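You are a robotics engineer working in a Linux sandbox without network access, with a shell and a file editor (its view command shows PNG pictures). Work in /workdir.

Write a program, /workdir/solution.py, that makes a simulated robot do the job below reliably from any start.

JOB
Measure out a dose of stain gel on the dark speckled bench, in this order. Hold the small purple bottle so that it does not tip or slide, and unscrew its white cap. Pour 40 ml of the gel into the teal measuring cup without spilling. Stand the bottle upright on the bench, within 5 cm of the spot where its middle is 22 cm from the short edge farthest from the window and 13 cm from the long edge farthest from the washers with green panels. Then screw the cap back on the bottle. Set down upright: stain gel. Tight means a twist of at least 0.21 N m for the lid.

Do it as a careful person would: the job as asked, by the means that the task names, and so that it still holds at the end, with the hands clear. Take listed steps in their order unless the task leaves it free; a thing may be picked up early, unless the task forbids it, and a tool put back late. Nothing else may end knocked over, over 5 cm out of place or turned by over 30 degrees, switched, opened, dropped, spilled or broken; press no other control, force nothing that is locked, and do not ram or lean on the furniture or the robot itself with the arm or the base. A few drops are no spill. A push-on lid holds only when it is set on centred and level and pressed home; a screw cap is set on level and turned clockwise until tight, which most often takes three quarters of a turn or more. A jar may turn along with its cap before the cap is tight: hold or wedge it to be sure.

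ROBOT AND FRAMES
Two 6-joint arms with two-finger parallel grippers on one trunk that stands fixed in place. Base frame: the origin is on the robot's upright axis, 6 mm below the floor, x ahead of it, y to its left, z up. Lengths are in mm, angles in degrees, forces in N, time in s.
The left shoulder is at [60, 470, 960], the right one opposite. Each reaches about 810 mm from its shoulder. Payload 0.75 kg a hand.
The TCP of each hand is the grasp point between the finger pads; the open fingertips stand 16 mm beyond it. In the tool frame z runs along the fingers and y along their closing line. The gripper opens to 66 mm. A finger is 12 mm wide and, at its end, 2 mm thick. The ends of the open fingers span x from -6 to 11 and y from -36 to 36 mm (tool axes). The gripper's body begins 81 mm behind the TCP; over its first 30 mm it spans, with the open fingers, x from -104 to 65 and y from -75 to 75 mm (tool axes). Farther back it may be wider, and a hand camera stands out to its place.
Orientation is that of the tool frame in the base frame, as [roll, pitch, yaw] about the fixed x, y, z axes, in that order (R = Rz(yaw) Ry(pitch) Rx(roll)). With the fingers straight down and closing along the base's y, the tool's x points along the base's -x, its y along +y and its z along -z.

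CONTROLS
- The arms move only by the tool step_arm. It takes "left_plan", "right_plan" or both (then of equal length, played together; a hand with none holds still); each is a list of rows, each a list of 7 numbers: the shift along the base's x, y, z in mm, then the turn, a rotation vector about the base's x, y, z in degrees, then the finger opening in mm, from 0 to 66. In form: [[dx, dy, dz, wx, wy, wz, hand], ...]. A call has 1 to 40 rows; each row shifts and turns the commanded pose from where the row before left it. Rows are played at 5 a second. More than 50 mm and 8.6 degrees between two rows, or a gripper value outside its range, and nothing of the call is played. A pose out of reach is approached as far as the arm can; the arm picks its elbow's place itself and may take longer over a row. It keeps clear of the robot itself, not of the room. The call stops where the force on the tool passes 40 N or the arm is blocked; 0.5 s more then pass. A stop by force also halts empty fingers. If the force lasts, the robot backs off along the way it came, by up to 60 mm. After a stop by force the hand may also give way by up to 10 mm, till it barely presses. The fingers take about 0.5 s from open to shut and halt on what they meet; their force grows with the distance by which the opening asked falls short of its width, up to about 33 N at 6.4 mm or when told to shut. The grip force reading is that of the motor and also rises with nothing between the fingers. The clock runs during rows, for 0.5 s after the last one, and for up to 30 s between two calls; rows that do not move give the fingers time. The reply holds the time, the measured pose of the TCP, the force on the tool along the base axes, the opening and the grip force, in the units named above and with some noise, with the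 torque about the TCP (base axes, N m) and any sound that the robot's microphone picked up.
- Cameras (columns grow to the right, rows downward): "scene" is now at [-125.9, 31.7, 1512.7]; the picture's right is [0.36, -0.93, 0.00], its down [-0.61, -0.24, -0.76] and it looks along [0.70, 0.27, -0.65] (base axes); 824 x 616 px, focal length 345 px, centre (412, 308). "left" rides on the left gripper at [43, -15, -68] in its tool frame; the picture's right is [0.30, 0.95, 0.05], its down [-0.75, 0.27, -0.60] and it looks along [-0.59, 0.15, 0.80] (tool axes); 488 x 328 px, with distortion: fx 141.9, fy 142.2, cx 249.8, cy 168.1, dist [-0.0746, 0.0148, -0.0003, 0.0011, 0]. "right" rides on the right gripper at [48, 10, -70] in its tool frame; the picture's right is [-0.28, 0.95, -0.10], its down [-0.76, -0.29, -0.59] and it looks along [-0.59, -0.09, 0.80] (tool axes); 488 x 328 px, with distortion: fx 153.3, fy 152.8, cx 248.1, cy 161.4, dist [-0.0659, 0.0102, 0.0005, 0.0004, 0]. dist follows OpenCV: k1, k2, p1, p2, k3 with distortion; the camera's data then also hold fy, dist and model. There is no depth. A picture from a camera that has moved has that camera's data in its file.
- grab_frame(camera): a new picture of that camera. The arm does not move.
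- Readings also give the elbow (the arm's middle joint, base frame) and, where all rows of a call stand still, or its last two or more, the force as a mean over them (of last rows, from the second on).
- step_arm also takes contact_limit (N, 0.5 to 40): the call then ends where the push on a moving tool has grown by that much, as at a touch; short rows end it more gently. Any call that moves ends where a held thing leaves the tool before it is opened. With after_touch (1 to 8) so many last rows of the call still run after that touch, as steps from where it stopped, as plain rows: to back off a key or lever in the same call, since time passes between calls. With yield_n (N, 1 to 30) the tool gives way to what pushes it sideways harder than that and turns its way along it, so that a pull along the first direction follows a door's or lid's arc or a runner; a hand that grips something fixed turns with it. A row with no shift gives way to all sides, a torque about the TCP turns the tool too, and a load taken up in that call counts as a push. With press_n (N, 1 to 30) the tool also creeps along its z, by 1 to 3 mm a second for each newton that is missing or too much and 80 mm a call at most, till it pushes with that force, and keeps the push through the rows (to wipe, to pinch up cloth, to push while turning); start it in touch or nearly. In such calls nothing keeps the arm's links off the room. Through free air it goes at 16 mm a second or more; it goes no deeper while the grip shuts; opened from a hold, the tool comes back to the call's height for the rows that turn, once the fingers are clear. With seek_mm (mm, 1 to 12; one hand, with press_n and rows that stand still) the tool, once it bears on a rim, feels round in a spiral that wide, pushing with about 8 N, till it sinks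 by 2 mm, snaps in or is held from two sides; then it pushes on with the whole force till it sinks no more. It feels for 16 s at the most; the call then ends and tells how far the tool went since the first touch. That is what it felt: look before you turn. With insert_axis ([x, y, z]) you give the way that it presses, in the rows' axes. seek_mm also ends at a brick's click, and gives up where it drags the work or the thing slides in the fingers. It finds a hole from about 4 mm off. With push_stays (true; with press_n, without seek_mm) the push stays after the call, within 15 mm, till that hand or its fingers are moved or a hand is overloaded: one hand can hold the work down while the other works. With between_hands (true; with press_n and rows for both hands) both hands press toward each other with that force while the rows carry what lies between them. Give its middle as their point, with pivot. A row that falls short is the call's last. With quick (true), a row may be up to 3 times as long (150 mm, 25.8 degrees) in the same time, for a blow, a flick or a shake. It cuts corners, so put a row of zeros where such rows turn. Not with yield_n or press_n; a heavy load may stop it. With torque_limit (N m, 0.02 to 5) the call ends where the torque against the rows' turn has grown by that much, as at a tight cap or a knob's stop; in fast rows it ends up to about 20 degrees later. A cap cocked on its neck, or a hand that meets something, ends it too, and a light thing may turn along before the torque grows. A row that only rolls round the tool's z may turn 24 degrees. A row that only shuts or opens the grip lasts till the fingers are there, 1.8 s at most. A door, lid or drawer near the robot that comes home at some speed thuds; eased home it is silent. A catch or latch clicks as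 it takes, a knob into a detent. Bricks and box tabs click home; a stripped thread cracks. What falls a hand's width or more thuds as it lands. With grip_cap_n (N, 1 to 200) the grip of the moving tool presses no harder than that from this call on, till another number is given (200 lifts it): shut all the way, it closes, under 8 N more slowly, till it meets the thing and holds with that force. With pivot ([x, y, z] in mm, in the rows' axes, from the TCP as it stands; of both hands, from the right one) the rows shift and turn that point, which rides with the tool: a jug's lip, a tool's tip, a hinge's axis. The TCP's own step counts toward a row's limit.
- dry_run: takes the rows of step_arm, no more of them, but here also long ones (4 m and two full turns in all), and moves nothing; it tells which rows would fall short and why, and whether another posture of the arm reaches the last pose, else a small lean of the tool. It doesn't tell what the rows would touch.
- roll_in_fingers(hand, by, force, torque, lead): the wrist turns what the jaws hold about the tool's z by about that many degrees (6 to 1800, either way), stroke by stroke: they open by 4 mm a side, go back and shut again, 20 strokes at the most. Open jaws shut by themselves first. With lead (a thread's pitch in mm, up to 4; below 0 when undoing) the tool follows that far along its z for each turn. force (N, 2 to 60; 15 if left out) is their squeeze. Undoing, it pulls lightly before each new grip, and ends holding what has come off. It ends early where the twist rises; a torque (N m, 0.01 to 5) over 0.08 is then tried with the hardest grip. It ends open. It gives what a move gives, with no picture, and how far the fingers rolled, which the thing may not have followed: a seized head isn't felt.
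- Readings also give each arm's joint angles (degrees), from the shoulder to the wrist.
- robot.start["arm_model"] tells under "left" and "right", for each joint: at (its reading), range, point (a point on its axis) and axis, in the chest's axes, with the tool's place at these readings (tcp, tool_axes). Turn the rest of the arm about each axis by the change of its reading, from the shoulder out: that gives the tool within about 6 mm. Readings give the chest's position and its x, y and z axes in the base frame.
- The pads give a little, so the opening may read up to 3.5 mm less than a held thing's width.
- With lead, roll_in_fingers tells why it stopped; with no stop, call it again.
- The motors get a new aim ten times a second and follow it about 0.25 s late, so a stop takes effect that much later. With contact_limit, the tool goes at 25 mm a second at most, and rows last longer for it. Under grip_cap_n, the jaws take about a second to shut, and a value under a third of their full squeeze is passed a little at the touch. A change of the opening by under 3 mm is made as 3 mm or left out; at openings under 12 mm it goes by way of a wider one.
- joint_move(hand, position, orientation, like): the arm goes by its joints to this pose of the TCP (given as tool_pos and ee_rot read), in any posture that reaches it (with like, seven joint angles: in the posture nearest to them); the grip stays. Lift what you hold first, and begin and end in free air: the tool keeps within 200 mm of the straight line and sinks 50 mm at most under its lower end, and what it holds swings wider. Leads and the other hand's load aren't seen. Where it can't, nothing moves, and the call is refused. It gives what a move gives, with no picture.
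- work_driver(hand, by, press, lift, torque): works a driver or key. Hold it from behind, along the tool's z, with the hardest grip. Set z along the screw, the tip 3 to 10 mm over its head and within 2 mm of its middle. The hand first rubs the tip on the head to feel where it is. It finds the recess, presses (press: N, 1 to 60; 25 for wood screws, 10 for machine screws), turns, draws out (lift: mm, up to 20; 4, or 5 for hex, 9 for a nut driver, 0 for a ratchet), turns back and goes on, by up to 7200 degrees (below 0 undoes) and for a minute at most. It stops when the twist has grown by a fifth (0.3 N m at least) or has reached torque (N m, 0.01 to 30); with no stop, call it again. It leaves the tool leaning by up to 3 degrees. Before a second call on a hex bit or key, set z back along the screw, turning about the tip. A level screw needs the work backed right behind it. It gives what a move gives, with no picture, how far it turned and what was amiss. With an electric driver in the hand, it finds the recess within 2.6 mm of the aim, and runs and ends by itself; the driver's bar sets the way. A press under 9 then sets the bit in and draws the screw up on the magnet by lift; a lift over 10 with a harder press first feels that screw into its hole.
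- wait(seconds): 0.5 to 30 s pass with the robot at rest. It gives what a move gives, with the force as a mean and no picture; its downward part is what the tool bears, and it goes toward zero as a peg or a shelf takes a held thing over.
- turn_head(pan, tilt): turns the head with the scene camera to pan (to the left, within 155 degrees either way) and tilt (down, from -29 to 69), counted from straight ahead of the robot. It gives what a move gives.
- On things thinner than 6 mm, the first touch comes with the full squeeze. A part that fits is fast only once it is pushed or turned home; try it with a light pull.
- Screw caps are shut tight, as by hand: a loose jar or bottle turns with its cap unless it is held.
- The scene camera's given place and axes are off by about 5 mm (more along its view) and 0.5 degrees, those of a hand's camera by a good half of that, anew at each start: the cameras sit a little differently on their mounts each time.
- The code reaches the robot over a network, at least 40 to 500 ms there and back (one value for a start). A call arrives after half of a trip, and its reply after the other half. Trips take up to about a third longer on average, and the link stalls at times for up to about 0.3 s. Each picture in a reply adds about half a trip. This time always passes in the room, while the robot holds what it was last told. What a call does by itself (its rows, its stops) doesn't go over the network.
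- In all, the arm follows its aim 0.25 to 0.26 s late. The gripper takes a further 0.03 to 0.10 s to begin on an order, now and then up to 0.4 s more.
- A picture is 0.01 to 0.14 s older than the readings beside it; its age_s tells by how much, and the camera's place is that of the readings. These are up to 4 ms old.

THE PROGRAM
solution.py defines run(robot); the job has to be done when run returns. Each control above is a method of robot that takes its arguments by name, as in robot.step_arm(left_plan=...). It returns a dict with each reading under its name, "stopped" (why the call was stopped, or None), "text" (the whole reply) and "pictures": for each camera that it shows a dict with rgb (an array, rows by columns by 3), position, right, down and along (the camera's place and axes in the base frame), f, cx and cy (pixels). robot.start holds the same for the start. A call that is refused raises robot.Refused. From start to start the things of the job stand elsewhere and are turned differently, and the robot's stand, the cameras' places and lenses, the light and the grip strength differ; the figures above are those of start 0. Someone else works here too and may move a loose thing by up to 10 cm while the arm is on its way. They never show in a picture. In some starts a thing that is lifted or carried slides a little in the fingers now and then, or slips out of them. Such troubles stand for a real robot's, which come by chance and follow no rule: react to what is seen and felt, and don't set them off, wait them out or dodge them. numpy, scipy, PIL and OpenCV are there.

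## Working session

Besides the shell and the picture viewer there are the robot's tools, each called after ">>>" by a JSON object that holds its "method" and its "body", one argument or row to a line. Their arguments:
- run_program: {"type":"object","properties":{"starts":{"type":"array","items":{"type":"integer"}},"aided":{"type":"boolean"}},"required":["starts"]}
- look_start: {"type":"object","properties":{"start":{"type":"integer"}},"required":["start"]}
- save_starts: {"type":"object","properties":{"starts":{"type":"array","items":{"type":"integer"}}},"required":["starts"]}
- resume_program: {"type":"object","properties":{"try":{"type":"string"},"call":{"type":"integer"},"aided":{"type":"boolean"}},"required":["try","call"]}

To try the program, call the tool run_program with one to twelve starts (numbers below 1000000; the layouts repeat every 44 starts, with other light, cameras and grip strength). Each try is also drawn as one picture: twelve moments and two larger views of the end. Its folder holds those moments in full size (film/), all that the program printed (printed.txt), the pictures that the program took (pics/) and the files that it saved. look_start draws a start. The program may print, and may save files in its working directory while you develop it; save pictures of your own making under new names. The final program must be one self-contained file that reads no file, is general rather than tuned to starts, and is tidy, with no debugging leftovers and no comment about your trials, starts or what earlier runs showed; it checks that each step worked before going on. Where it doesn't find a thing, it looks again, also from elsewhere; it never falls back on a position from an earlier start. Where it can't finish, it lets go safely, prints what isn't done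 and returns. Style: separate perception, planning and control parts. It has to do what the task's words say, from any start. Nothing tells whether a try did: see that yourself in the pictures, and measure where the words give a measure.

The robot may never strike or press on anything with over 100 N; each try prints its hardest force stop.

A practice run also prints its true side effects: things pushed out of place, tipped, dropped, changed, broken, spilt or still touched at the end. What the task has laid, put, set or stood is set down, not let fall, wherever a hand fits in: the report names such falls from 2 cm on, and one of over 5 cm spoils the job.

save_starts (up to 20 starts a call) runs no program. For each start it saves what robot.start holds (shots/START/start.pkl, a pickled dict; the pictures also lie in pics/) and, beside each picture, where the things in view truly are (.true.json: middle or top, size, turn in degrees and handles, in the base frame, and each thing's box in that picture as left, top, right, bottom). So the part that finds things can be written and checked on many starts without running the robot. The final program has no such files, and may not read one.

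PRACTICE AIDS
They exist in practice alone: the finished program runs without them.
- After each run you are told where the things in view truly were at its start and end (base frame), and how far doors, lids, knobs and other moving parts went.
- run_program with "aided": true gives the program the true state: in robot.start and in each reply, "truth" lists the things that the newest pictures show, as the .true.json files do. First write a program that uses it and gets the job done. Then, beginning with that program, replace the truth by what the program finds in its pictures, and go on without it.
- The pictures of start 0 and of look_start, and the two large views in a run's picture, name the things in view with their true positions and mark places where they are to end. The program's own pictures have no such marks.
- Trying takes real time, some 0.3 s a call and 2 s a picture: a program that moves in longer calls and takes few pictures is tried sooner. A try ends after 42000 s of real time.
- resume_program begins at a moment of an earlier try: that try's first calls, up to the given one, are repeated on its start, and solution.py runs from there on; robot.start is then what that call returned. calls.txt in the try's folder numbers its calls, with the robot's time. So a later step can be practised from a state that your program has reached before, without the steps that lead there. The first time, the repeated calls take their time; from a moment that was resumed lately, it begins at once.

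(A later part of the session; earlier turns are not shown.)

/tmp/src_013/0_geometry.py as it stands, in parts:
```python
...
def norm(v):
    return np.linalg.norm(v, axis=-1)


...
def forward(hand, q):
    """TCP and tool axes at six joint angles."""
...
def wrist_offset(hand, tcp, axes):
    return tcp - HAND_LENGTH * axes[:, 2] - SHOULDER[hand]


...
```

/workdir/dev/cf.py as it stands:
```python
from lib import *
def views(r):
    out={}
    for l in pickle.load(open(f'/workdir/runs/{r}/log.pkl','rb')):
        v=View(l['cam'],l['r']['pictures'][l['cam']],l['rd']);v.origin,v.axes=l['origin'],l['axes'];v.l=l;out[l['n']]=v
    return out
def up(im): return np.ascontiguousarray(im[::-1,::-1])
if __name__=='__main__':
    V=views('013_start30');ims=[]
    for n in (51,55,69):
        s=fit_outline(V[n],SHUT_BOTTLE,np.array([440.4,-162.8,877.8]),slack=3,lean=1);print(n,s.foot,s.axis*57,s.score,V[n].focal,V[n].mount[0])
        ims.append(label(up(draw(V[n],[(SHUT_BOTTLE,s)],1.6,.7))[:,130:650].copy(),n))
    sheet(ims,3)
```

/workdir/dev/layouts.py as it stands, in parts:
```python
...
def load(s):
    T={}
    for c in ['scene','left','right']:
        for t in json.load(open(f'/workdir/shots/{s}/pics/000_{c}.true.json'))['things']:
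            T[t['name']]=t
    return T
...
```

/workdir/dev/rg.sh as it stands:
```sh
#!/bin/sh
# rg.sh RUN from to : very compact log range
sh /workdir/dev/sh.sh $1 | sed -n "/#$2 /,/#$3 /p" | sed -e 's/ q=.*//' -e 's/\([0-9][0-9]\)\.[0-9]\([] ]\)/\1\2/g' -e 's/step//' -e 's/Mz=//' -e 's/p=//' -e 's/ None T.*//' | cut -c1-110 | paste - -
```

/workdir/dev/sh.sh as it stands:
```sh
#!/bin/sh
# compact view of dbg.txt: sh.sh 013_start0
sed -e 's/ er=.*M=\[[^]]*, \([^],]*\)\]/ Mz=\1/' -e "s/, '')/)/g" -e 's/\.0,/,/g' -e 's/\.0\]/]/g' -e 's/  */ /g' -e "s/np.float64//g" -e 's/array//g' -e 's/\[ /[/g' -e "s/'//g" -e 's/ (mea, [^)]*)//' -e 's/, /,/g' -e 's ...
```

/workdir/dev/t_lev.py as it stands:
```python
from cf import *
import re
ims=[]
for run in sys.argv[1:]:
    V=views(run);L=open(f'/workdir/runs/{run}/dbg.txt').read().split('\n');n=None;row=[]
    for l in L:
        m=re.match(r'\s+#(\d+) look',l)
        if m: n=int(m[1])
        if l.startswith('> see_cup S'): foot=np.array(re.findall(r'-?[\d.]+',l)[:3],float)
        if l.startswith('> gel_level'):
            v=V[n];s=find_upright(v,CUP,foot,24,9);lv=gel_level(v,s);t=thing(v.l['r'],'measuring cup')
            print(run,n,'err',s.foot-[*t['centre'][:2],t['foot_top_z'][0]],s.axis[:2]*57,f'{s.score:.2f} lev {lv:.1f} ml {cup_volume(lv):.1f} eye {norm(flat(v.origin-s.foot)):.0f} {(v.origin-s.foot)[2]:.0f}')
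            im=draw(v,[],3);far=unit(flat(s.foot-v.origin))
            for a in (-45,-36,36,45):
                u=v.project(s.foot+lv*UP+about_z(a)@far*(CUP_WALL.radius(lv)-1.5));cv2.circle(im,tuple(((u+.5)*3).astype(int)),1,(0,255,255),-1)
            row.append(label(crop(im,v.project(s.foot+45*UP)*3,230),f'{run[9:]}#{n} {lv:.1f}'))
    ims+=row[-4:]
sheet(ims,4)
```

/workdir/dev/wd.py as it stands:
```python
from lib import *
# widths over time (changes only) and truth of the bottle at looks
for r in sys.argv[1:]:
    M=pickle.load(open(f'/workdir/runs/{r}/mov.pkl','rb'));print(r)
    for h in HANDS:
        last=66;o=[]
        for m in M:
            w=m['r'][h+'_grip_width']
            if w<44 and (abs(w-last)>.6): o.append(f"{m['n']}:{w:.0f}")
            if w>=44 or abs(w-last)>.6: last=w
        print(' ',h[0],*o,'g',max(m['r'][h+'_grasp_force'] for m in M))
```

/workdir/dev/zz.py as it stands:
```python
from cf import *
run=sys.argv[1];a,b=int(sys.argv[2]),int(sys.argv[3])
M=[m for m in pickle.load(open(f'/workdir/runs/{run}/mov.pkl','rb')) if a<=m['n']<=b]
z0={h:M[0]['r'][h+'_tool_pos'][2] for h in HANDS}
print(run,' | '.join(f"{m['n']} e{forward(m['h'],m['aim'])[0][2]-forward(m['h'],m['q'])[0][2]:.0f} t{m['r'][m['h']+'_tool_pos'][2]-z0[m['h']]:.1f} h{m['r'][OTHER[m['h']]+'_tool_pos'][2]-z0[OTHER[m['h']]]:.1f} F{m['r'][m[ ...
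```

>>> {"method": "run_program", "body": {
  "starts": [4,11,16,30,39,20,34,42],
  "aided": true
}}

```text
start 4: the program ran to its end; ended at 467 s after 267 calls; force stops 0; side effects: measure tipped; spilled 13 ml or g; measure was pushed out of place; measure is still touched; something was spilt; picture: runs/018_start4/film.png
truly, at the start (base frame, mm): stain gel bottle middle [388.0, 132.0, 953.0], turned -178.0 degrees; measuring cup middle [694.0, 114.0, 927.0], turned -116.0 degrees; folding bench top top [1143.0, 360.0, 889.0], turned 1.0 degrees; lid middle [388.0, 132.0, 1010.0], turned -167.0 degrees; yellow cleaning cloth middle [371.0, 348.0, 890.0], its own corners [[452.0, 247.0, 891.0], [455.0, 443.0, 890.0], [296.0, 448.0, 890.0], [293.0, 251.0, 890.0]], 100% lying open; detergent pod middle [527.0, 360.0, 903.0], turned 47.0 degrees; detergent pod middle [564.0, 324.0, 903.0], turned 51.0 degrees; detergent pod middle [564.0, 400.0, 903.0], turned 48.0 degrees; pod tub middle [578.0, 383.0, 912.0], turned 50.0 degrees; dolly peg middle [387.0, 524.0, 900.0], turned 28.0 degrees; detergent pod middle [597.0, 360.0, 903.0], turned 54.0 degrees; dolly peg middle [375.0, 546.0, 900.0], turned 28.0 degrees
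truly, at the end (base frame, mm): stain gel bottle middle [468.0, 81.0, 953.0], turned -169.0 degrees; measuring cup middle [685.0, 97.0, 1000.0], turned -54.0 degrees; folding bench top top [1143.0, 360.0, 889.0], turned 1.0 degrees; lid middle [468.0, 81.0, 1010.0], turned -113.0 degrees; detergent pod middle [564.0, 324.0, 903.0], turned 51.0 degrees; detergent pod middle [597.0, 360.0, 903.0], turned 54.0 degrees; blank card drawer middle [609.0, 37.0, 726.0], slid to 54.7 (shut 0.0, open 300.0); sponge middle [849.0, 355.0, 905.0]; pod tub middle [578.0, 383.0, 912.0], turned 50.0 degrees; detergent pod middle [527.0, 360.0, 903.0], turned 47.0 degrees; detergent pod middle [630.0, 408.0, 903.0], turned 53.0 degrees; detergent pod middle [564.0, 400.0, 903.0], turned 48.0 degrees; detergent pod middle [591.0, 442.0, 903.0], turned 54.0 degrees; opened detergent bottle middle [698.0, 521.0, 988.0], turned -4.0 degrees; yellow cleaning cloth middle [371.0, 348.0, 890.0], its own corners [[452.0, 247.0, 891.0], [455.0, 443.0, 890.0], [296.0, 448.0, 890.0], [293.0, 251.0, 890.0]], 100% lying open; lid middle [698.0, 521.0, 1080.0], turned -4.0 degrees
truly, parts that move: spray bottle trigger turns from 0 (shut) to 20 (open) degrees: -0 at the start, -0 to -0 on the way, -0 at the end; blank card drawer slides from 0 (shut) to 300 (open) mm: 54.7 at the start, 54.7 to 54.7 on the way, 54.7 at the end
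The cup holds about 42 ml.

start 11: the program ran to its end; ended at 512 s after 277 calls; force stops 0; side effects: measure tipped; stain bottle/cap on the floor; spilled 38 ml or g; measure was pushed out of place; measure is still touched; something was spilt; picture: runs/018_start11/film.png
truly, at the start (base frame, mm): stain gel bottle middle [456.0, -539.0, 943.0], turned -11.0 degrees; measuring cup middle [425.0, -678.0, 917.0], turned -81.0 degrees; lid middle [456.0, -539.0, 1001.0], turned 63.0 degrees
truly, at the end (base frame, mm): stain gel bottle middle [541.0, -295.0, 943.0], turned 49.0 degrees; measuring cup middle [435.0, -680.0, 1011.0], turned -72.0 degrees; folding bench top top [703.0, -1129.0, 879.0], turned -94.0 degrees; sponge middle [574.0, -828.0, 895.0]; detergent pod middle [666.0, -565.0, 893.0], turned -67.0 degrees; detergent pod middle [689.0, -618.0, 893.0], turned -69.0 degrees; blank card drawer middle [442.0, -571.0, 716.0], slid to 36.7 (shut 0.0, open 300.0); laundry card middle [424.0, -675.0, 694.0], turned -128.0 degrees; pod tub middle [695.0, -560.0, 902.0], turned -71.0 degrees; laundry card middle [479.0, -584.0, 694.0], turned -73.0 degrees; detergent pod middle [717.0, -557.0, 893.0], turned -73.0 degrees; detergent pod middle [739.0, -602.0, 893.0], turned -68.0 degrees; detergent pod middle [703.0, -505.0, 893.0], turned -74.0 degrees; laundry card middle [402.0, -515.0, 694.0], turned -79.0 degrees
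truly, parts that move: blank card drawer slides from 0 (shut) to 300 (open) mm: 36.7 at the start, 36.7 to 36.7 on the way, 36.7 at the end
Not done: screwing the cap on (the fingers missed the cap or lost the bottle).
Not done: leaving bottle and cup in place (the bottle stands too far from its spot).
The cup holds about 39 ml.

start 16: the program ran to its end; ended at 573 s after 309 calls; force stops 0; side effects: measure tipped; spilled 12 ml or g; measure was pushed out of place; measure is still touched; something was spilt; picture: runs/018_start16/film.png
truly, at the start (base frame, mm): stain gel bottle middle [574.0, 41.0, 942.0], turned 92.0 degrees; measuring cup middle [667.0, 78.0, 916.0], turned -157.0 degrees; folding bench top top [1192.0, 296.0, 878.0], turned 6.0 degrees; yellow cleaning cloth middle [423.0, 219.0, 879.0], its own corners [[512.0, 124.0, 880.0], [499.0, 321.0, 880.0], [340.0, 312.0, 879.0], [354.0, 116.0, 879.0]], 100% lying open; lid middle [574.0, 41.0, 999.0], turned 92.0 degrees; dolly peg middle [365.0, 393.0, 889.0], turned 4.0 degrees; detergent pod middle [565.0, 223.0, 892.0], turned 24.0 degrees; dolly peg middle [364.0, 419.0, 889.0], turned 4.0 degrees; detergent pod middle [585.0, 175.0, 892.0], turned 28.0 degrees; dolly peg middle [362.0, 445.0, 889.0], turned 4.0 degrees; dolly peg middle [470.0, 400.0, 889.0], turned -176.0 degrees
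truly, at the end (base frame, mm): stain gel bottle middle [536.0, -45.0, 942.0], turned 125.0 degrees; measuring cup middle [650.0, 53.0, 977.0], turned -159.0 degrees; folding bench top top [1192.0, 296.0, 878.0], turned 6.0 degrees; detergent pod middle [611.0, 138.0, 891.0]; detergent pod middle [652.0, 163.0, 892.0], turned 32.0 degrees; pod tub middle [642.0, 190.0, 901.0], turned 28.0 degrees; detergent pod middle [701.0, 194.0, 892.0], turned 31.0 degrees; detergent pod middle [587.0, 189.0, 892.0], turned 25.0 degrees; lid middle [536.0, -45.0, 999.0], turned 152.0 degrees; detergent pod middle [636.0, 212.0, 892.0], turned 26.0 degrees; detergent pod middle [678.0, 240.0, 892.0], turned 32.0 degrees; yellow cleaning cloth middle [423.0, 219.0, 879.0], its own corners [[512.0, 124.0, 880.0], [499.0, 321.0, 880.0], [340.0, 312.0, 879.0], [354.0, 116.0, 879.0]], 100% lying open; sponge middle [900.0, 287.0, 894.0], turned 134.0 degrees; opened detergent bottle middle [731.0, 405.0, 977.0], turned 21.0 degrees; lid middle [731.0, 405.0, 1069.0], turned 21.0 degrees; dolly peg middle [470.0, 400.0, 889.0], turned -176.0 degrees
truly, parts that move: spray bottle trigger turns from 0 (shut) to 20 (open) degrees: -0 at the start, -0 to -0 on the way, -0 at the end
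The cup holds about 39 ml.

start 30: the program ran to its end; ended at 615 s after 332 calls; force stops 0; side effects: measure tipped; spilled 16 ml or g; measure was pushed out of place; measure is still touched; something was spilt; picture: runs/018_start30/film.png
truly, at the start (base frame, mm): stain gel bottle middle [447.0, -158.0, 940.0], turned -52.0 degrees; measuring cup middle [732.0, -192.0, 914.0], turned 121.0 degrees; folding bench top top [1235.0, 74.0, 876.0], turned -4.0 degrees; lid middle [447.0, -158.0, 996.0], turned -52.0 degrees; dolly peg middle [467.0, 397.0, 887.0], turned -7.0 degrees; dolly peg middle [463.0, 371.0, 887.0], turned -7.0 degrees; dolly peg middle [460.0, 345.0, 887.0], turned -7.0 degrees; dolly peg middle [457.0, 320.0, 887.0], turned -7.0 degrees; dolly peg middle [454.0, 294.0, 887.0], turned -7.0 degrees; peg tray middle [512.0, 339.0, 893.0], turned -7.0 degrees; dolly peg middle [571.0, 384.0, 887.0], turned 173.0 degrees; spray bottle trigger middle [695.0, 409.0, 1101.0], turned to -0.0 degrees (shut 0.0, open 20.0); dolly peg middle [567.0, 358.0, 887.0], turned 173.0 degrees; dolly peg middle [564.0, 332.0, 887.0], turned 173.0 degrees; dolly peg middle [561.0, 307.0, 887.0], turned 173.0 degrees; dolly peg middle [558.0, 281.0, 887.0], turned 173.0 degrees
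truly, at the end (base frame, mm): stain gel bottle middle [522.0, -136.0, 940.0], turned -45.0 degrees; measuring cup middle [727.0, -177.0, 989.0], turned 50.0 degrees; folding bench top top [1235.0, 74.0, 876.0], turned -4.0 degrees; lid middle [522.0, -136.0, 996.0], turned -52.0 degrees; spray bottle trigger middle [695.0, 409.0, 1101.0], turned to -0.0 degrees (shut 0.0, open 20.0); blank card drawer middle [673.0, -195.0, 713.0], slid to 51.1 (shut 0.0, open 300.0); sponge middle [927.0, 14.0, 892.0]; detergent pod middle [742.0, 104.0, 889.0], turned -6.0 degrees; detergent pod middle [684.0, 108.0, 889.0], turned -5.0 degrees; dolly peg middle [467.0, 397.0, 887.0], turned -7.0 degrees; dolly peg middle [463.0, 371.0, 887.0], turned -7.0 degrees; detergent pod middle [636.0, 118.0, 889.0], turned -8.0 degrees; dolly peg middle [460.0, 345.0, 887.0], turned -7.0 degrees; pod tub middle [694.0, 136.0, 898.0], turned -9.0 degrees; spray bottle middle [721.0, 436.0, 1011.0], turned 46.0 degrees; dolly peg middle [571.0, 384.0, 887.0], turned 173.0 degrees
truly, parts that move: spray bottle trigger turns from 0 (shut) to 20 (open) degrees: -0 at the start, -0 to -0 on the way, -0 at the end; blank card drawer slides from 0 (shut) to 300 (open) mm: 51.1 at the start, 51.1 to 51.1 on the way, 51.1 at the end
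The cup holds about 40 ml.

start 39: the program ran to its end; ended at 470 s after 287 calls; force stops 0; side effects: measure tipped; spilled 38 ml or g; measure was pushed out of place; measure is still touched; something was spilt; picture: runs/018_start39/film.png
truly, at the start (base frame, mm): stain gel bottle middle [490.0, -487.0, 942.0], turned -178.0 degrees; measuring cup middle [403.0, -690.0, 916.0], turned -161.0 degrees; lid middle [490.0, -487.0, 999.0], turned -178.0 degrees
truly, at the end (base frame, mm): stain gel bottle middle [352.0, -497.0, 942.0], turned 113.0 degrees; measuring cup middle [409.0, -679.0, 1013.0], turned 152.0 degrees; folding bench top top [693.0, -1144.0, 879.0], turned -84.0 degrees; lid middle [352.0, -497.0, 999.0], turned 121.0 degrees; sponge middle [497.0, -869.0, 895.0]; detergent pod middle [621.0, -631.0, 892.0], turned -73.0 degrees; detergent pod middle [603.0, -576.0, 892.0], turned -72.0 degrees; detergent pod middle [593.0, -528.0, 892.0], turned -75.0 degrees; pod tub middle [632.0, -574.0, 901.0], turned -76.0 degrees; blank card drawer middle [376.0, -636.0, 716.0], slid to 0.0 (shut 0.0, open 300.0); detergent pod middle [654.0, -572.0, 892.0], turned -78.0 degrees; detergent pod middle [672.0, -619.0, 892.0], turned -72.0 degrees; detergent pod middle [644.0, -519.0, 892.0], turned -79.0 degrees; yellow cleaning cloth middle [610.0, -376.0, 879.0], its own corners [[516.0, -466.0, 880.0], [712.0, -451.0, 880.0], [702.0, -292.0, 879.0], [506.0, -308.0, 879.0]], 100% lying open; opened detergent bottle middle [816.0, -676.0, 977.0], turned -49.0 degrees; lid middle [816.0, -676.0, 1069.0], turned -49.0 degrees
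truly, parts that move: blank card drawer slides from 0 (shut) to 300 (open) mm: 0 at the start, 0 to 0 on the way, 0 at the end; spray bottle trigger turns from 0 (shut) to 20 (open) degrees: -0 at the start, -0 to -0 on the way, -0 at the end
The cup holds about 40 ml.

start 20: the program ran to its end; ended at 457 s after 275 calls; force stops 0; side effects: measure tipped; spilled 38 ml or g; measure was pushed out of place; measure is still touched; something was spilt; picture: runs/018_start20/film.png
truly, at the start (base frame, mm): stain gel bottle middle [347.0, -55.0, 937.0], turned -13.0 degrees; measuring cup middle [520.0, -134.0, 911.0], turned 140.0 degrees; folding bench top top [1169.0, 271.0, 874.0], turned 4.0 degrees; lid middle [347.0, -55.0, 995.0], turned 55.0 degrees; yellow cleaning cloth middle [398.0, 218.0, 874.0], its own corners [[485.0, 120.0, 875.0], [477.0, 317.0, 875.0], [318.0, 313.0, 874.0], [326.0, 116.0, 874.0]], 100% lying open; detergent pod middle [561.0, 235.0, 887.0], turned 4.0 degrees; detergent pod middle [563.0, 288.0, 887.0], turned 0.0 degrees; dolly peg middle [440.0, 398.0, 884.0], turned 157.0 degrees
truly, at the end (base frame, mm): stain gel bottle middle [475.0, -32.0, 937.0], turned -64.0 degrees; measuring cup middle [526.0, -119.0, 1010.0], turned -103.0 degrees; folding bench top top [1169.0, 271.0, 874.0], turned 4.0 degrees; lid middle [475.0, -32.0, 994.0], turned 5.0 degrees; lid middle [699.0, 407.0, 1064.0], turned 31.0 degrees; spray bottle middle [592.0, 556.0, 1008.0], turned -52.0 degrees; dolly peg middle [471.0, 470.0, 884.0], turned 157.0 degrees; dolly peg middle [461.0, 446.0, 884.0], turned 157.0 degrees; dolly peg middle [481.0, 494.0, 884.0], turned 157.0 degrees; dolly peg middle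 [451.0, 422.0, 884.0], turned 157.0 degrees; peg tray middle [412.0, 467.0, 891.0], turned -23.0 degrees; dolly peg middle [440.0, 398.0, 884.0], turned 157.0 degrees; dolly peg middle [374.0, 511.0, 884.0], turned -23.0 degrees; dolly peg middle [364.0, 487.0, 884.0], turned -23.0 degrees; dolly peg middle [384.0, 535.0, 884.0], turned -23.0 degrees; opened detergent bottle middle [699.0, 407.0, 972.0], turned 31.0 degrees
truly, parts that move: spray bottle trigger turns from 0 (shut) to 20 (open) degrees: -0 at the start, -0 to -0 on the way, -0 at the end
The cup holds about 39 ml.

start 34: the program ran to its end; ended at 533 s after 362 calls; force stops 0; side effects: measure tipped; spilled 15 ml or g; measure was pushed out of place; measure is still touched; something was spilt; picture: runs/018_start34/film.png
truly, at the start (base frame, mm): stain gel bottle middle [568.0, 114.0, 934.0], turned -175.0 degrees; measuring cup middle [620.0, 8.0, 908.0], turned 116.0 degrees; folding bench top top [1150.0, 314.0, 870.0], turned -1.0 degrees; lid middle [568.0, 114.0, 991.0], turned -175.0 degrees; yellow cleaning cloth middle [377.0, 333.0, 871.0], its own corners [[454.0, 228.0, 872.0], [465.0, 425.0, 871.0], [307.0, 436.0, 871.0], [296.0, 239.0, 871.0]], 100% lying open; detergent pod middle [551.0, 269.0, 884.0], turned 28.0 degrees; detergent pod middle [531.0, 317.0, 884.0], turned 24.0 degrees; detergent pod middle [595.0, 289.0, 884.0], turned 31.0 degrees; pod tub middle [587.0, 317.0, 893.0], turned 27.0 degrees; detergent pod middle [581.0, 339.0, 884.0], turned 25.0 degrees; dolly peg middle [458.0, 496.0, 881.0], turned 155.0 degrees
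truly, at the end (base frame, mm): stain gel bottle middle [467.0, 52.0, 934.0], turned 163.0 degrees; measuring cup middle [609.0, -4.0, 982.0], turned 132.0 degrees; folding bench top top [1150.0, 314.0, 870.0], turned -1.0 degrees; lid middle [467.0, 52.0, 991.0], turned -165.0 degrees; detergent pod middle [551.0, 269.0, 884.0], turned 28.0 degrees; detergent pod middle [595.0, 289.0, 884.0], turned 31.0 degrees; pod tub middle [587.0, 317.0, 893.0], turned 27.0 degrees; detergent pod middle [531.0, 317.0, 884.0], turned 24.0 degrees; detergent pod middle [581.0, 339.0, 884.0], turned 25.0 degrees; sponge middle [874.0, 228.0, 886.0]; yellow cleaning cloth middle [377.0, 333.0, 871.0], its own corners [[454.0, 228.0, 872.0], [465.0, 425.0, 871.0], [307.0, 436.0, 871.0], [296.0, 239.0, 871.0]], 100% lying open
truly, parts that move: spray bottle trigger turns from 0 (shut) to 20 (open) degrees: -0 at the start, -0 to -0 on the way, -0 at the end; blank card drawer slides from 0 (shut) to 300 (open) mm: 0 at the start, 0 to 0 on the way, 0 at the end
The cup holds about 39 ml.

start 42: the program ran to its end; ended at 455 s after 298 calls; force stops 0; side effects: measure tipped; spilled 41 ml or g; measure was pushed out of place; measure is still touched; something was spilt; picture: runs/018_start42/film.png
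truly, at the start (base frame, mm): stain gel bottle middle [496.0, -226.0, 943.0], turned -84.0 degrees; measuring cup middle [618.0, -79.0, 916.0], turned 124.0 degrees; folding bench top top [1242.0, 25.0, 879.0], turned -5.0 degrees; lid middle [496.0, -226.0, 999.0], turned -57.0 degrees; dolly peg middle [452.0, 374.0, 890.0], turned -4.0 degrees; dolly peg middle [450.0, 348.0, 890.0], turned -4.0 degrees; dolly peg middle [448.0, 322.0, 890.0], turned -4.0 degrees; dolly peg middle [446.0, 296.0, 890.0], turned -4.0 degrees; dolly peg middle [444.0, 270.0, 890.0], turned -4.0 degrees; peg tray middle [500.0, 318.0, 896.0], turned -4.0 degrees; spray bottle trigger middle [675.0, 402.0, 1104.0], turned to -0.0 degrees (shut 0.0, open 20.0); dolly peg middle [556.0, 366.0, 890.0], turned 176.0 degrees; dolly peg middle [555.0, 340.0, 890.0], turned 176.0 degrees; dolly peg middle [553.0, 315.0, 890.0], turned 176.0 degrees; dolly peg middle [551.0, 289.0, 890.0], turned 176.0 degrees; dolly peg middle [549.0, 263.0, 890.0], turned 176.0 degrees
truly, at the end (base frame, mm): stain gel bottle middle [524.0, -169.0, 943.0], turned -80.0 degrees; measuring cup middle [627.0, -71.0, 1009.0], turned -134.0 degrees; folding bench top top [1242.0, 25.0, 879.0], turned -5.0 degrees; lid middle [524.0, -169.0, 1002.0], turned 149.0 degrees; detergent pod middle [636.0, 18.0, 892.0], turned 12.0 degrees; detergent pod middle [684.0, 25.0, 892.0], turned 15.0 degrees; detergent pod middle [630.0, 70.0, 892.0], turned 8.0 degrees; pod tub middle [684.0, 55.0, 901.0], turned 11.0 degrees; detergent pod middle [684.0, 77.0, 892.0], turned 9.0 degrees; detergent pod middle [741.0, 41.0, 892.0], turned 13.0 degrees; detergent pod middle [732.0, 92.0, 892.0], turned 14.0 degrees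; yellow cleaning cloth middle [473.0, 90.0, 879.0], its own corners [[543.0, -20.0, 880.0], [566.0, 176.0, 880.0], [408.0, 196.0, 879.0], [386.0, 1.0, 879.0]], 100% lying open; spray bottle trigger middle [675.0, 402.0, 1104.0], turned to -0.0 degrees (shut 0.0, open 20.0); opened detergent bottle middle [798.0, 214.0, 978.0], turned 16.0 degrees; dolly peg middle [452.0, 374.0, 890.0], turned -4.0 degrees; lid middle [798.0, 214.0, 1069.0], turned 16.0 degrees
truly, parts that move: spray bottle trigger turns from 0 (shut) to 20 (open) degrees: -0 at the start, -0 to -0 on the way, -0 at the end
Not done: screwing the cap on (the fingers missed the cap or lost the bottle).
The cup holds about 41 ml.
```

```bash
cd /workdir; for s in 4 16 30 34 20; do echo "== $s"; tail -3 runs/018_start$s/dbg.txt | sed -e 's/ er=.*M=\[[^]]*\]//' -e 's/  */ /g' | cut -c1-170; done; cd dev; python t_flow.py | grep 018; python t_lev.py 018_start4 018_start16 018_start20 >/dev/null
```

```text
== 4
 #265 step8 t=452.9 l p=[ 690.2 110.1 1002. ] e=[ 0.4 -0.9 -12.7] w=58.8 g=31.9 q=[-24. 45. 59. 101. -20. -94.] 
 #266 step40 t=461.5 l p=[ 690.3 109.4 1005. ] e=[ 0.5 -1.6 -9.7] w=58.4 g=32.1 q=[ -24. 45. 59. 101. -20. -173.] 
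> check_result None T3137
== 16
 #307 step8 t=558.1 l p=[657.8 66.9 977.7] e=[ -3.2 -5.4 -27.2] w=58.5 g=31.7 q=[-27. 47. 59. 99. -26. -94.] 
 #308 step40 t=566.9 l p=[657.3 66.4 982.1] e=[ -3.7 -5.9 -22.8] w=58.5 g=31.8 q=[ -27. 46. 59. 98. -27. -171.] 
> check_result None T2862
== 30
 #330 step8 t=600.2 r p=[ 726.1 -199. 994.6] e=[ 1. 1.7 -8.7] w=58.5 g=33.0 q=[ 17. 45. 60. -100. -30. 90.] 
 #331 step40 t=609.0 r p=[ 725.7 -199.1 997.4] e=[ 0.6 1.6 -5.8] w=58.5 g=32.7 q=[ 17. 45. 60. -100. -29. 172.] 
> check_result None T3190
== 34
 #360 step8 t=518.9 l p=[614.8 6.8 980.6] e=[ 1.4 -1.9 -13. ] w=58.5 g=32.7 q=[-31. 49. 55. 98. -35. -91.] 
 #361 step40 t=527.5 l p=[615.3 6.7 985.6] e=[ 1.9 -2. -8. ] w=58.5 g=33.0 q=[ -32. 48. 56. 101. -33. -175.] 
> check_result None T2987
== 20
 #273 step8 t=442.2 r p=[ 516.9 -128.5 997. ] e=[ 0.3 0.9 -2.4] w=58.1 g=31.6 q=[ 45. 18. 108. 62. -33. -50.] 
 #274 step40 t=450.8 r p=[ 517. -127.8 1000.2] e=[0.4 1.5 0.8] w=57.9 g=31.7 q=[ 45. 18. 108. 61. -33. 91.] 
> check_result None T2264
018_start11 79.3/0.7:0.0 87.2/0.8:0.0 94.9/0.8:21.8 94.9/0.7:30.6 95.1/0.8:33.5 95.4/0.8:34.4 96.1/0.8:38.3 95.4/0.8:38.7
018_start16 79.5/0.9:0.0 87.0/0.8:9.9 91.4/0.8:27.6 92.0/0.9:38.7
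018_start20 79.2/0.8:0.0 86.9/0.7:0.0 94.7/0.7:24.3 95.2/0.9:32.3 95.8/0.7:38.7
018_start30 79.0/0.8:0.0 86.3/0.8:12.8 90.0/0.8:27.6 91.2/0.8:36.5 90.4/0.9:37.8 90.3/0.9:37.4 90.4/0.8:37.8 90.4/0.8:39.6
018_start34 79.9/0.6:0.0 87.9/0.5:11.5 91.8/0.8:26.4 92.5/0.7:38.7
018_start39 78.1/0.5:0.0 85.9/0.6:13.6 89.7/0.6:34.8 88.4/0.5:36.1 89.0/0.5:38.3 88.5/0.8:39.6
018_start4 80.0/0.6:0.0 87.9/0.6:17.6 90.7/0.7:35.7 90.4/0.7:41.7
018_start42 79.1/0.6:0.0 86.7/0.6:0.0 94.2/0.6:20.1 95.0/0.6:34.8 94.7/0.6:36.5 95.3/0.6:41.3
```

View /tmp/a.png

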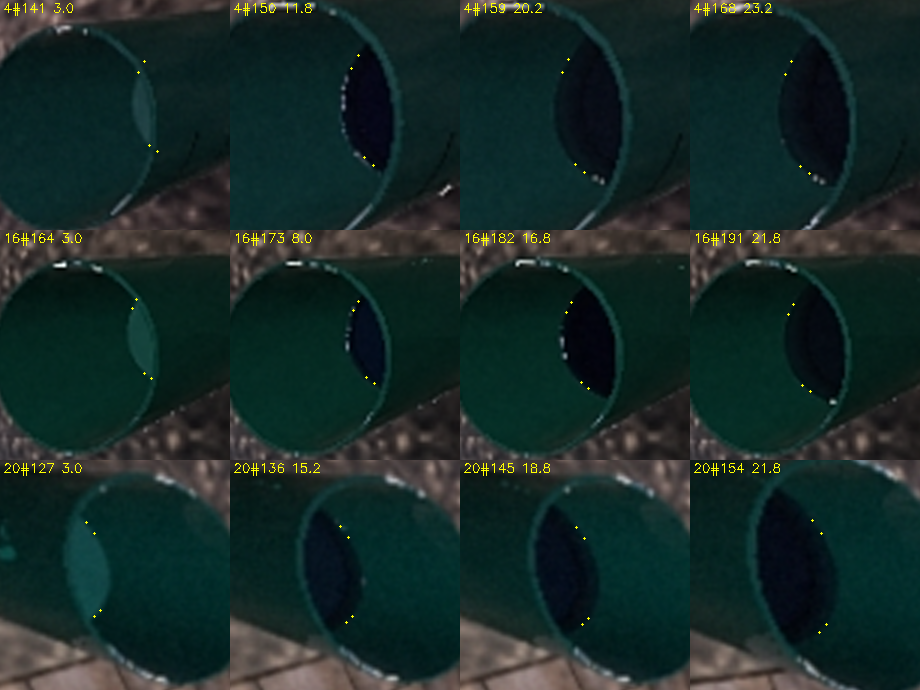

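```bash
cd /workdir/dev; for s in 11 42; do n=$(grep -B1 "> seat_cap" ../runs/018_start$s/dbg.txt | grep -o "#[0-9]*" | tr -d '#' | head -1); sh rg.sh 018_start$s $((n-8)) $((n+9)); python zz.py 018_start$s $((n-8)) $((n+4)); sh sh.sh 018_start$s | sed -n '/seat_cap/,/> let_go/p' | grep -B1 "> stroke" | grep -o -E "Mz=[-0-9.]*|w=[0-9.]*" | tr '\n' ' '; echo; echo; done; for s in 4 16 30 39 20 34; do echo -n "$s: "; grep "> centre_cap" ../runs/018_start$s/dbg.txt | cut -c14-32 | tr '\n' ' '; n=$(grep -B1 "> seat_cap" ../runs/018_start$s/dbg.txt | grep -o "#[0-9]*" | tr -d '#' | head -1);python zz.py 018_start$s $((n-5)) $((n+2)) | sed -e 's/ F[-0-9/]*//g' -e 's/| [0-9]* /|/g'; done
```

```text
 #227 2 l [458 -3.2 1102] e=[-0.4 -1.1 5.3] 0.26 w=23.8	 #228 look right (sta,[455,10,1007],121,0) (lid,[468,-8,1096],54,1)
 #229 look left (sta,[455,10,1007],121,0) (lid,[468,-8,1096],54,1)	> cap_offset [-0.4 -1 17] 
> centre_cap ([-0.4 -1 17] R(h-75 p3)) 	 #230 7 l [465 1.6 1103] e=[-0.9 0.6 6.4] 0.33 w=23.8
 #231 16 l [466 2.3 1084] e=[-0.3 1.3 9.8] 0.22 w=23.8	 #232 10 l [455 -0.3 1080] e=[2.6 2.4 10] -0.15 w=23.8
 #233 7 l [449 -3.9 1073] e=[0.6 -0.1 7 ] -0.32 w=23.8	 #234 9 l [454 -3.6 1067] e=[-4.2 -2.5 7.5] 0.37 w=23.8
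 #235 6 l [454 -3.3 1065 ] e=[-4.1 -2.2 13] 0.17 w=23.8	> seat_cap
 #236 1 l [454 -3.5 1066] e=[0.1 -0.1 1.4] -0.04 w=23.8	 #237 4 l [449 -5.3 1069] e=[-5.6 -1.8 6.2] 0.32 w=23.8
 #238 1 l [449 -5.4 1069] e=[0 -0.1 0 ] 0.03 w=23.8	 #239 2 l [449 -5.4 1069] e=[0 -0.1 0 ] 0.21 w=45.8
 #240 14 l [450 -6 1072] e=[0.7 1.7 6.1] -0.27 w=45.8	 #241 1 l [449 -7.5 1068] e=[0.1 0.2 1.9] 0.22 w=45.8
 #242 2 l [455 -2 1067] e=[6.1 5.6 0.6] -0.13 w=15.2	 #243 1 l [455 -1.7 1067] e=[0.1 0.3 0.2] -0.04 w=15.2
 #244 2 l [455 -0.8 1066] e=[0.1 1.2 -0.9] -0.29 w=46.0	
018_start11 227 e-5 t0.0 h0.0 F-1/5 w23.8 | 230 e-6 t0.5 h0.0 F-0/5 w23.8 | 231 e-10 t-18.3 h-1.6 F7/4 w23.8 | 232 e-10 t-21.4 h-4.2 F-2/4 w23.8 | 233 e-7 t-28.3 h-3.9 F-3/3 w23.8 | 234 e-7 t-34.9 h-3.9 F2/3 w23.8 | 235 e-13 t-36.9 h-4.5 F9/3 w23.8 | 236 e-1 t-35.5 h-4.4 F-2/3 w23.8 | 237 e-6 t-34.0 h-4.4 F1/2 w23.8 | 238 e-0 t-34.0 h-4.4 F-2/3 w23.8 | 239 e-0 t-34.0 h-4.4 F-1/2 w45.8


 #241 4 l [520 -164 1029] e=[1 1.1 1.4] -0.4 w=23.2	 #242 look right (sta,[522,-168,943],-78,0) (lid,[523,-166,1029],-159,1)
 #243 look left (sta,[522,-168,943],-78,0) (lid,[523,-166,1029],-159,1)	> cap_offset [1.3 1.2 11] 
> centre_cap ([1.3 1.2 11] R(h-44 p3)) 	 #244 7 l [522 -163 1021 ] e=[-0.4 -1 -6.7] 0.38 w=23.2
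 #245 12 l [523 -162 1017] e=[0.1 0.1 7.1] -0.32 w=23.2	 #246 10 l [521 -165 1011] e=[8.2 6.8 4.5] -0.45 w=23.2
 #247 8 l [519 -168 1006 ] e=[7.8 5.5 2.8] -0.39 w=23.2	 #248 9 l [518 -167 1003] e=[0.2 -0.6 7.3] 0.21 w=23.2
 #249 6 l [518 -167 1003] e=[-0.4 -0.2 15] -0.31 w=23.2	> seat_cap
 #250 1 l [518 -166 1003] e=[0.2 0.2 -0 ] -0.39 w=23.2	 #251 4 l [518 -165 1004 ] e=[-0 1.2 3.4] 0.32 w=23.2
 #252 1 l [517 -165 1003] e=[-0.5 -0.3 -0.7] -0.4 w=23.2	 #253 2 l [518 -165 1002] e=[-0.2 -0 -1.2] 0.08 w=46.1
 #254 5 l [522 -167 1005] e=[2.5 1.1 0.1] -0.41 w=46.1	 #255 1 l [519 -167 1007] e=[0.1 0.9 1.9] -0.43 w=46.1
 #256 1 l [519 -168 1001] e=[-0.2 -0 -4.4] -0.4 w=46.1	 #257 1 l [518 -169 1002] e=[-1 -0.9 -3.6] 0.38 w=46.1
 #258 1 l [517 -170 1005] e=[-2 -2 -0.4] -0.05 w=46.1	
018_start42 241 e-1 t0.0 h0.0 F12/-0 w23.2 | 244 e7 t-8.6 h0.0 F-14/-1 w23.2 | 245 e-7 t-13.0 h0.0 F4/0 w23.2 | 246 e-4 t-19.1 h0.0 F12/-0 w23.2 | 247 e-3 t-24.3 h0.1 F10/-1 w23.2 | 248 e-7 t-27.8 h-0.4 F-9/0 w23.2 | 249 e-15 t-28.4 h-0.5 F5/-1 w23.2 | 250 e0 t-28.6 h-0.4 F-2/0 w23.2 | 251 e-3 t-27.7 h0.0 F10/0 w23.2 | 252 e1 t-28.3 h0.0 F-5/0 w23.2 | 253 e1 t-28.8 h0.0 F-4/0 w46.1
Mz=0.4 w=22.6 

4: ([-0.8  1.1 10.5] R 018_start4 201 e1 t0.0 h0.0 w21.2 |e-4 t-11.1 h0.0 w21.2 |e-6 t-12.5 h0.1 w21.2 |e2 t-24.7 h0.0 w22.0 |e-5 t-24.7 h0.2 w21.6 |e-13 t-24.7 h0.2 w21.6 |e-0 t-24.7 h0.2 w21.6 |e-3 t-24.8 h0.2 w21.6
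16: ([ 0.2 -0.1 15.6] R 018_start16 220 e-3 t0.0 h0.0 w21.5 |e-9 t-14.5 h0.0 w21.5 |e-7 t-20.8 h0.2 w21.5 |e-5 t-26.2 h0.2 w21.5 |e-10 t-28.5 h0.0 w21.5 |e-18 t-28.5 h-0.1 w21.5 |e-0 t-28.4 h-0.1 w21.5 |e-2 t-33.9 h0.1 w21.5
30: ([-0.   0.5 10.9] R 018_start30 242 e1 t0.0 h0.0 w21.0 |e-6 t-9.4 h0.0 w21.0 |e-4 t-15.3 h0.0 w21.0 |e-4 t-19.2 h0.1 w21.0 |e-6 t-24.0 h-0.1 w21.0 |e-14 t-24.1 h-0.2 w21.0 |e0 t-24.1 h-0.2 w21.0 |e-3 t-20.9 h-0.3 w21.0
39: ([ 1.   0.1 10.5] R 018_start39 210 e-0 t0.0 h0.0 w21.3 |e-3 t-13.2 h-1.8 w21.3 |e-0 t-19.9 h-3.6 w21.3 |e-1 t-23.1 h-3.5 w21.3 |e-2 t-28.3 h-3.3 w21.3 |e-7 t-31.5 h-6.3 w21.3 |e0 t-31.5 h-6.3 w21.3 |e-3 t-29.0 h-6.4 w21.3
20: ([-0.3 -1.   8.4] R 018_start20 183 e-2 t0.0 h0.0 w21.8 |e-2 t-12.9 h0.0 w21.8 |e0 t-19.6 h0.1 w21.8 |e1 t-24.0 h0.1 w21.8 |e-3 t-27.2 h0.1 w21.8 |e-10 t-27.8 h-0.1 w21.8 |e-0 t-27.4 h0.2 w21.8 |e-3 t-24.7 h0.4 w21.8
34: ([-0.3  1.  11. ] R 018_start34 296 e-0 t0.0 h0.0 w21.4 |e-4 t-12.2 h0.0 w21.4 |e-3 t-17.5 h-0.1 w21.4 |e-0 t-24.2 h-0.2 w21.4 |e-5 t-26.2 h-0.5 w21.4 |e-13 t-26.3 h-0.5 w21.4 |e0 t-26.3 h-0.4 w21.4 |e-2 t-32.3 h-0.2 w21.4
```

```bash
cd /workdir/dev; sh rg.sh 018_start42 258 276; grep -E "#(259|260|261) " ../runs/018_start42/dbg.txt | sed 's/.*q=//'; python wd.py 018_start42 018_start11 | cut -c1-900; grep -E "plan_at_goal" ../runs/018_start42/dbg.txt | tail -1; sh rg.sh 018_start11 213 226
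```

```text
 #258 1 l [517 -170 1005] e=[-2 -2 -0.4] -0.05 w=46.1	 #259 1 l [520 -168 1005] e=[0.3 -0.3 -0.1] -0.49 w=46.1
 #260 2 l [520 -167 1004] e=[0.9 0.5 -1.1] 0.41 w=22.6	 #261 6 l [519 -169 1005] e=[-0.5 -1.5 0.6] 0.4 w=22.6
> stroke 28.03 	 #262 1 l [519 -170 1004] e=[0.2 -0.3 -0.1] 0.43 w=22.6
 #263 2 l [510 -176 1011] e=[-8.3 -6.4 6.4] 0.27 w=45.5	 #264 7 l [509 -176 984] e=[-11 -6.6 -22] -0.19 w=45.6
 #265 4 l [516 -170 1034] e=[-3.7 -0.7 28] -0.37 w=45.5	 #266 2 l [514 -170 1015] e=[-5.8 -1.4 9.1] 0.24 w=45.5
 #267 1 l [520 -168 1029] e=[-0.3 1 23] 0.39 w=45.5	 #268 2 l [520 -166 1018] e=[0.3 2.6 12] -0.41 w=45.5
 #269 1 l [521 -167 1025] e=[0.5 1.9 19 ] 0.38 w=45.5	 #270 2 l [518 -169 1026] e=[-1.7 0.2 20] 0.03 w=0.0
 #271 1 l [520 -167 1058] e=[1.4 1.8 32] -0.4 w=0.0	 #272 2 l [520 -167 1059] e=[1.2 1.5 33] -0.03 w=45.6
 #273 6 l [477 -135 1066] e=[0 -2.5 -3 ] -0.33 w=45.6	 #274 3 l [479 -136 1114] e=[2.2 -2.7 -0.6] 0.36 w=45.6
 #275 3 l [449 -84 1116] e=[-1.5 0.3 21] -0.23 w=45.6	 #276 21 l [469 467 1223] e=[-6.9 -2.8 26] 0.02 w=45.6
[-58.  66.  29. -77. -19.  71.]  
[-58.  66.  29. -78. -19.  71.]  
[-49.  65.  32.  61. -17. -65.]  
018_start42
  l 126:23 131:23 136:23 141:23 260:23 270:0 g 33.8
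  r 62:41 116:41 154:41 231:41 g 33.5
018_start11
  l 83:24 89:24 94:24 99:24 242:15 g 33.4
  r 62:41 110:40 204:40 g 33.4
> plan_at_goal (1.50 [ 519.9 -162.3  879.8] 78.78 -63.97 -38.97 -63.97) 
 #213 look right (sta,[455,10,1007],121,0) (lid,[487,472,1202],128,6)	> track S([460 0.8 942] [-0.8 -0 ] 0.43) 
> carry_bottle	> present_bottle True 
 #214 15 l [448 51 1145] e=[-0.6 2.9 -1 ] 0.33 w=23.8	 #215 1 l [447 47 1146] e=[-1.4 -0.8 0.4] -0.31 w=23.8
 #216 2 l [447 47 1113] e=[-0.8 -1.3 2.4] 0.24 w=23.8	 #217 look left (sta,[455,10,1007],121,0) (lid,[458,42,1108],54,3)
> track S([448 44 1098 ] [-1 2.8] 0.50) 	> check_cap
 #218 6 l [457 3.1 1105] e=[-1 0.4 -1.6] -0.25 w=23.8	 #219 look right (sta,[455,10,1007],121,0) (lid,[468,-2,1100],54,0)
 #220 look left (sta,[455,10,1007],121,0) (lid,[468,-2,1100],54,0)	> cap_offset [-2 7.1 25] 
 #221 5 l [460 -5.2 1091] e=[1.1 -1.2 0.4] -0.04 w=23.8	 #222 look right (sta,[455,10,1007],121,0) (lid,[471,-10,1086],55,0)
 #223 look left (sta,[455,10,1007],121,0) (lid,[471,-10,1086],55,0)	> cap_offset [1.1 -1.4 6.9] 
 #224 2 l [460 -6.1 1093] e=[0.7 -2.3 -2.8] 0.16 w=23.8	 #225 look right (sta,[455,10,1007],121,0) (lid,[471,-11,1087],54,1)
 #226 look left (sta,[455,10,1007],121,0) (lid,[471,-11,1087],54,1)	
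```

```bash
cd /workdir/dev; python - <<'E'
from cf import *
for m in pickle.load(open('/workdir/runs/018_start42/mov.pkl','rb')):
    if m['n'] in (241,244,245,250,251,254,255,256,259,260,261,262,263,264,265,266,267,271): print(m['n'],'q',m['q'],'c-q',m['cmd']-m['q'],'tr',m['trim'][:3],'F',np.round(m['r']['left_ft_force']),round(norm(wrist_offset('left',*forward('left',m['cmd'])))))
r=pickle.load(open('/workdir/shots/42/start.pkl','rb'));print([j['range'] for j in (r['arm_model']['left']['joints'] if 'joints' in r['arm_model']['left'] else [v for v in r['arm_model']['left'].values() if isinstance(v,dict)])])
E
grep -h -o "\] *[a-z].*\|\['.*" ../runs/018_start*/dbg.txt | grep -v "^\] *\(e\|er\|F\|M\|w\)=" | cut -c1-150 | sort | uniq -c | sort -rn | head -8
```

```text
241 q [-56.5  60.1  33.7 -82.  -11.   76. ] c-q [-0.3 -0.5 -0.9 -1.  -0.6  1.2] tr [ 0.1 -0.   0.1] F [-6.  9. 12.] 595
244 q [-56.2  60.1  34.6 -80.6 -10.3  60.9] c-q [ 0.2 -3.4  0.5  2.5  0.4 -2.7] tr [ 0.1 -0.   0.1] F [  8. -10. -14.] 593
245 q [-56.1  60.1  36.  -69.7 -11.1  49.7] c-q [ 0.2 -0.6  0.8  2.1  0.  -2.2] tr [ 0.1 -0.   0.1] F [1. 1. 4.] 591
250 q [-56.9  61.9  36.2 -60.  -13.6  53.6] c-q [ 0.  -1.9 -0.   0.8  0.3 -1. ] tr [ 0.1 -0.   0.1] F [ 6. -5. -2.] 592
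251 q [-50.2  61.4  37.4  53.4 -13.6 -58.2] c-q [ 0.2 -0.2 -1.   2.5 -0.3 -1.8] tr [ 0.1 -0.   0.1] F [-8. 15. 10.] 591
254 q [-57.7  64.4  31.  -73.4 -16.4  67.5] c-q [-0.9  0.1 -2.1 -4.3 -2.5  4. ] tr [ 0.1 -0.   0.1] F [-8. 11.  9.] 599
255 q [-58.4  64.8  30.1 -75.6 -18.6  69.5] c-q [-1.   0.7 -3.2 -5.4 -2.7  5.5] tr [-0.8  1.  -1.8] F [-8. 12. 10.] 600
256 q [-58.5  65.6  29.8 -74.1 -18.9  67.9] c-q [-1.   0.5 -2.9 -6.9 -2.5  7. ] tr [-0.9  1.6 -1.8] F [-0.  2.  4.] 600
259 q [-58.5  65.6  28.8 -76.9 -18.7  70.8] c-q [-0.7 -1.6 -1.8 -4.2 -2.6  4.1] tr [-0.8  1.5 -1.8] F [ 0.  0. -3.] 600
260 q [-58.5  65.6  28.8 -77.9 -18.9  71.4] c-q [-0.7 -1.6 -1.7 -3.1 -2.4  3.5] tr [-0.8  1.5 -1.8] F [-4.  3. -0.] 600
261 q [-49.4  64.7  31.9  61.3 -16.7 -65.4] c-q [-1.5 -1.7  0.7 -5.5  1.1  5.5] tr [-0.8  1.2 -1.8] F [-8. 18. 10.] 595
262 q [-48.6  66.9  28.5  64.6 -20.  -68.6] c-q [-1.6 -2.9  1.6 -6.2  1.   6.2] tr [-0.8  1.2 -1.8] F [-8. 18.  7.] 598
263 q [-49.3  67.   27.6  64.9 -20.2 -69. ] c-q [-0.9 -3.   2.5 -6.6  1.2  6.5] tr [-0.8  1.2 -1.8] F [ 2. -2. -0.] 598
264 q [-53.6  62.   38.1  21.3  -6.2 -26. ] c-q [  -5.8    3.3   -9.3 -104.7  -11.8  103.4] tr [-0.8 -0.1  1.8] F [  6. -26. -12.] 599
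265 q [-58.8  64.6  26.  -83.8 -18.6  79. ] c-q [ 0.2  1.6  0.9  3.4 -0.2 -4.6] tr [0.  0.8 0. ] F [-7. 12. 10.] 600
266 q [-58.9  64.5  29.8 -74.8 -18.7  69.7] c-q [ 0.5  2.7 -1.6 -2.   0.4  1.3] tr [0.1 1.8 0.6] F [ 2. -4.  0.] 599
267 q [-58.5  65.   26.1 -82.7 -18.4  77.3] c-q [ 0.5  2.2 -0.4  0.7  0.3 -1.7] tr [ 0.4  1.8 -1.3] F [-9. 12. 10.] 601
271 q [-58.6  65.2  20.8 -93.2 -18.8  88. ] c-q [ 0.4 -0.3  4.2  7.8  0.3 -9.2] tr [ 0.4  1.8 -1.5] F [-4.  9. 11.] 601
[]
```

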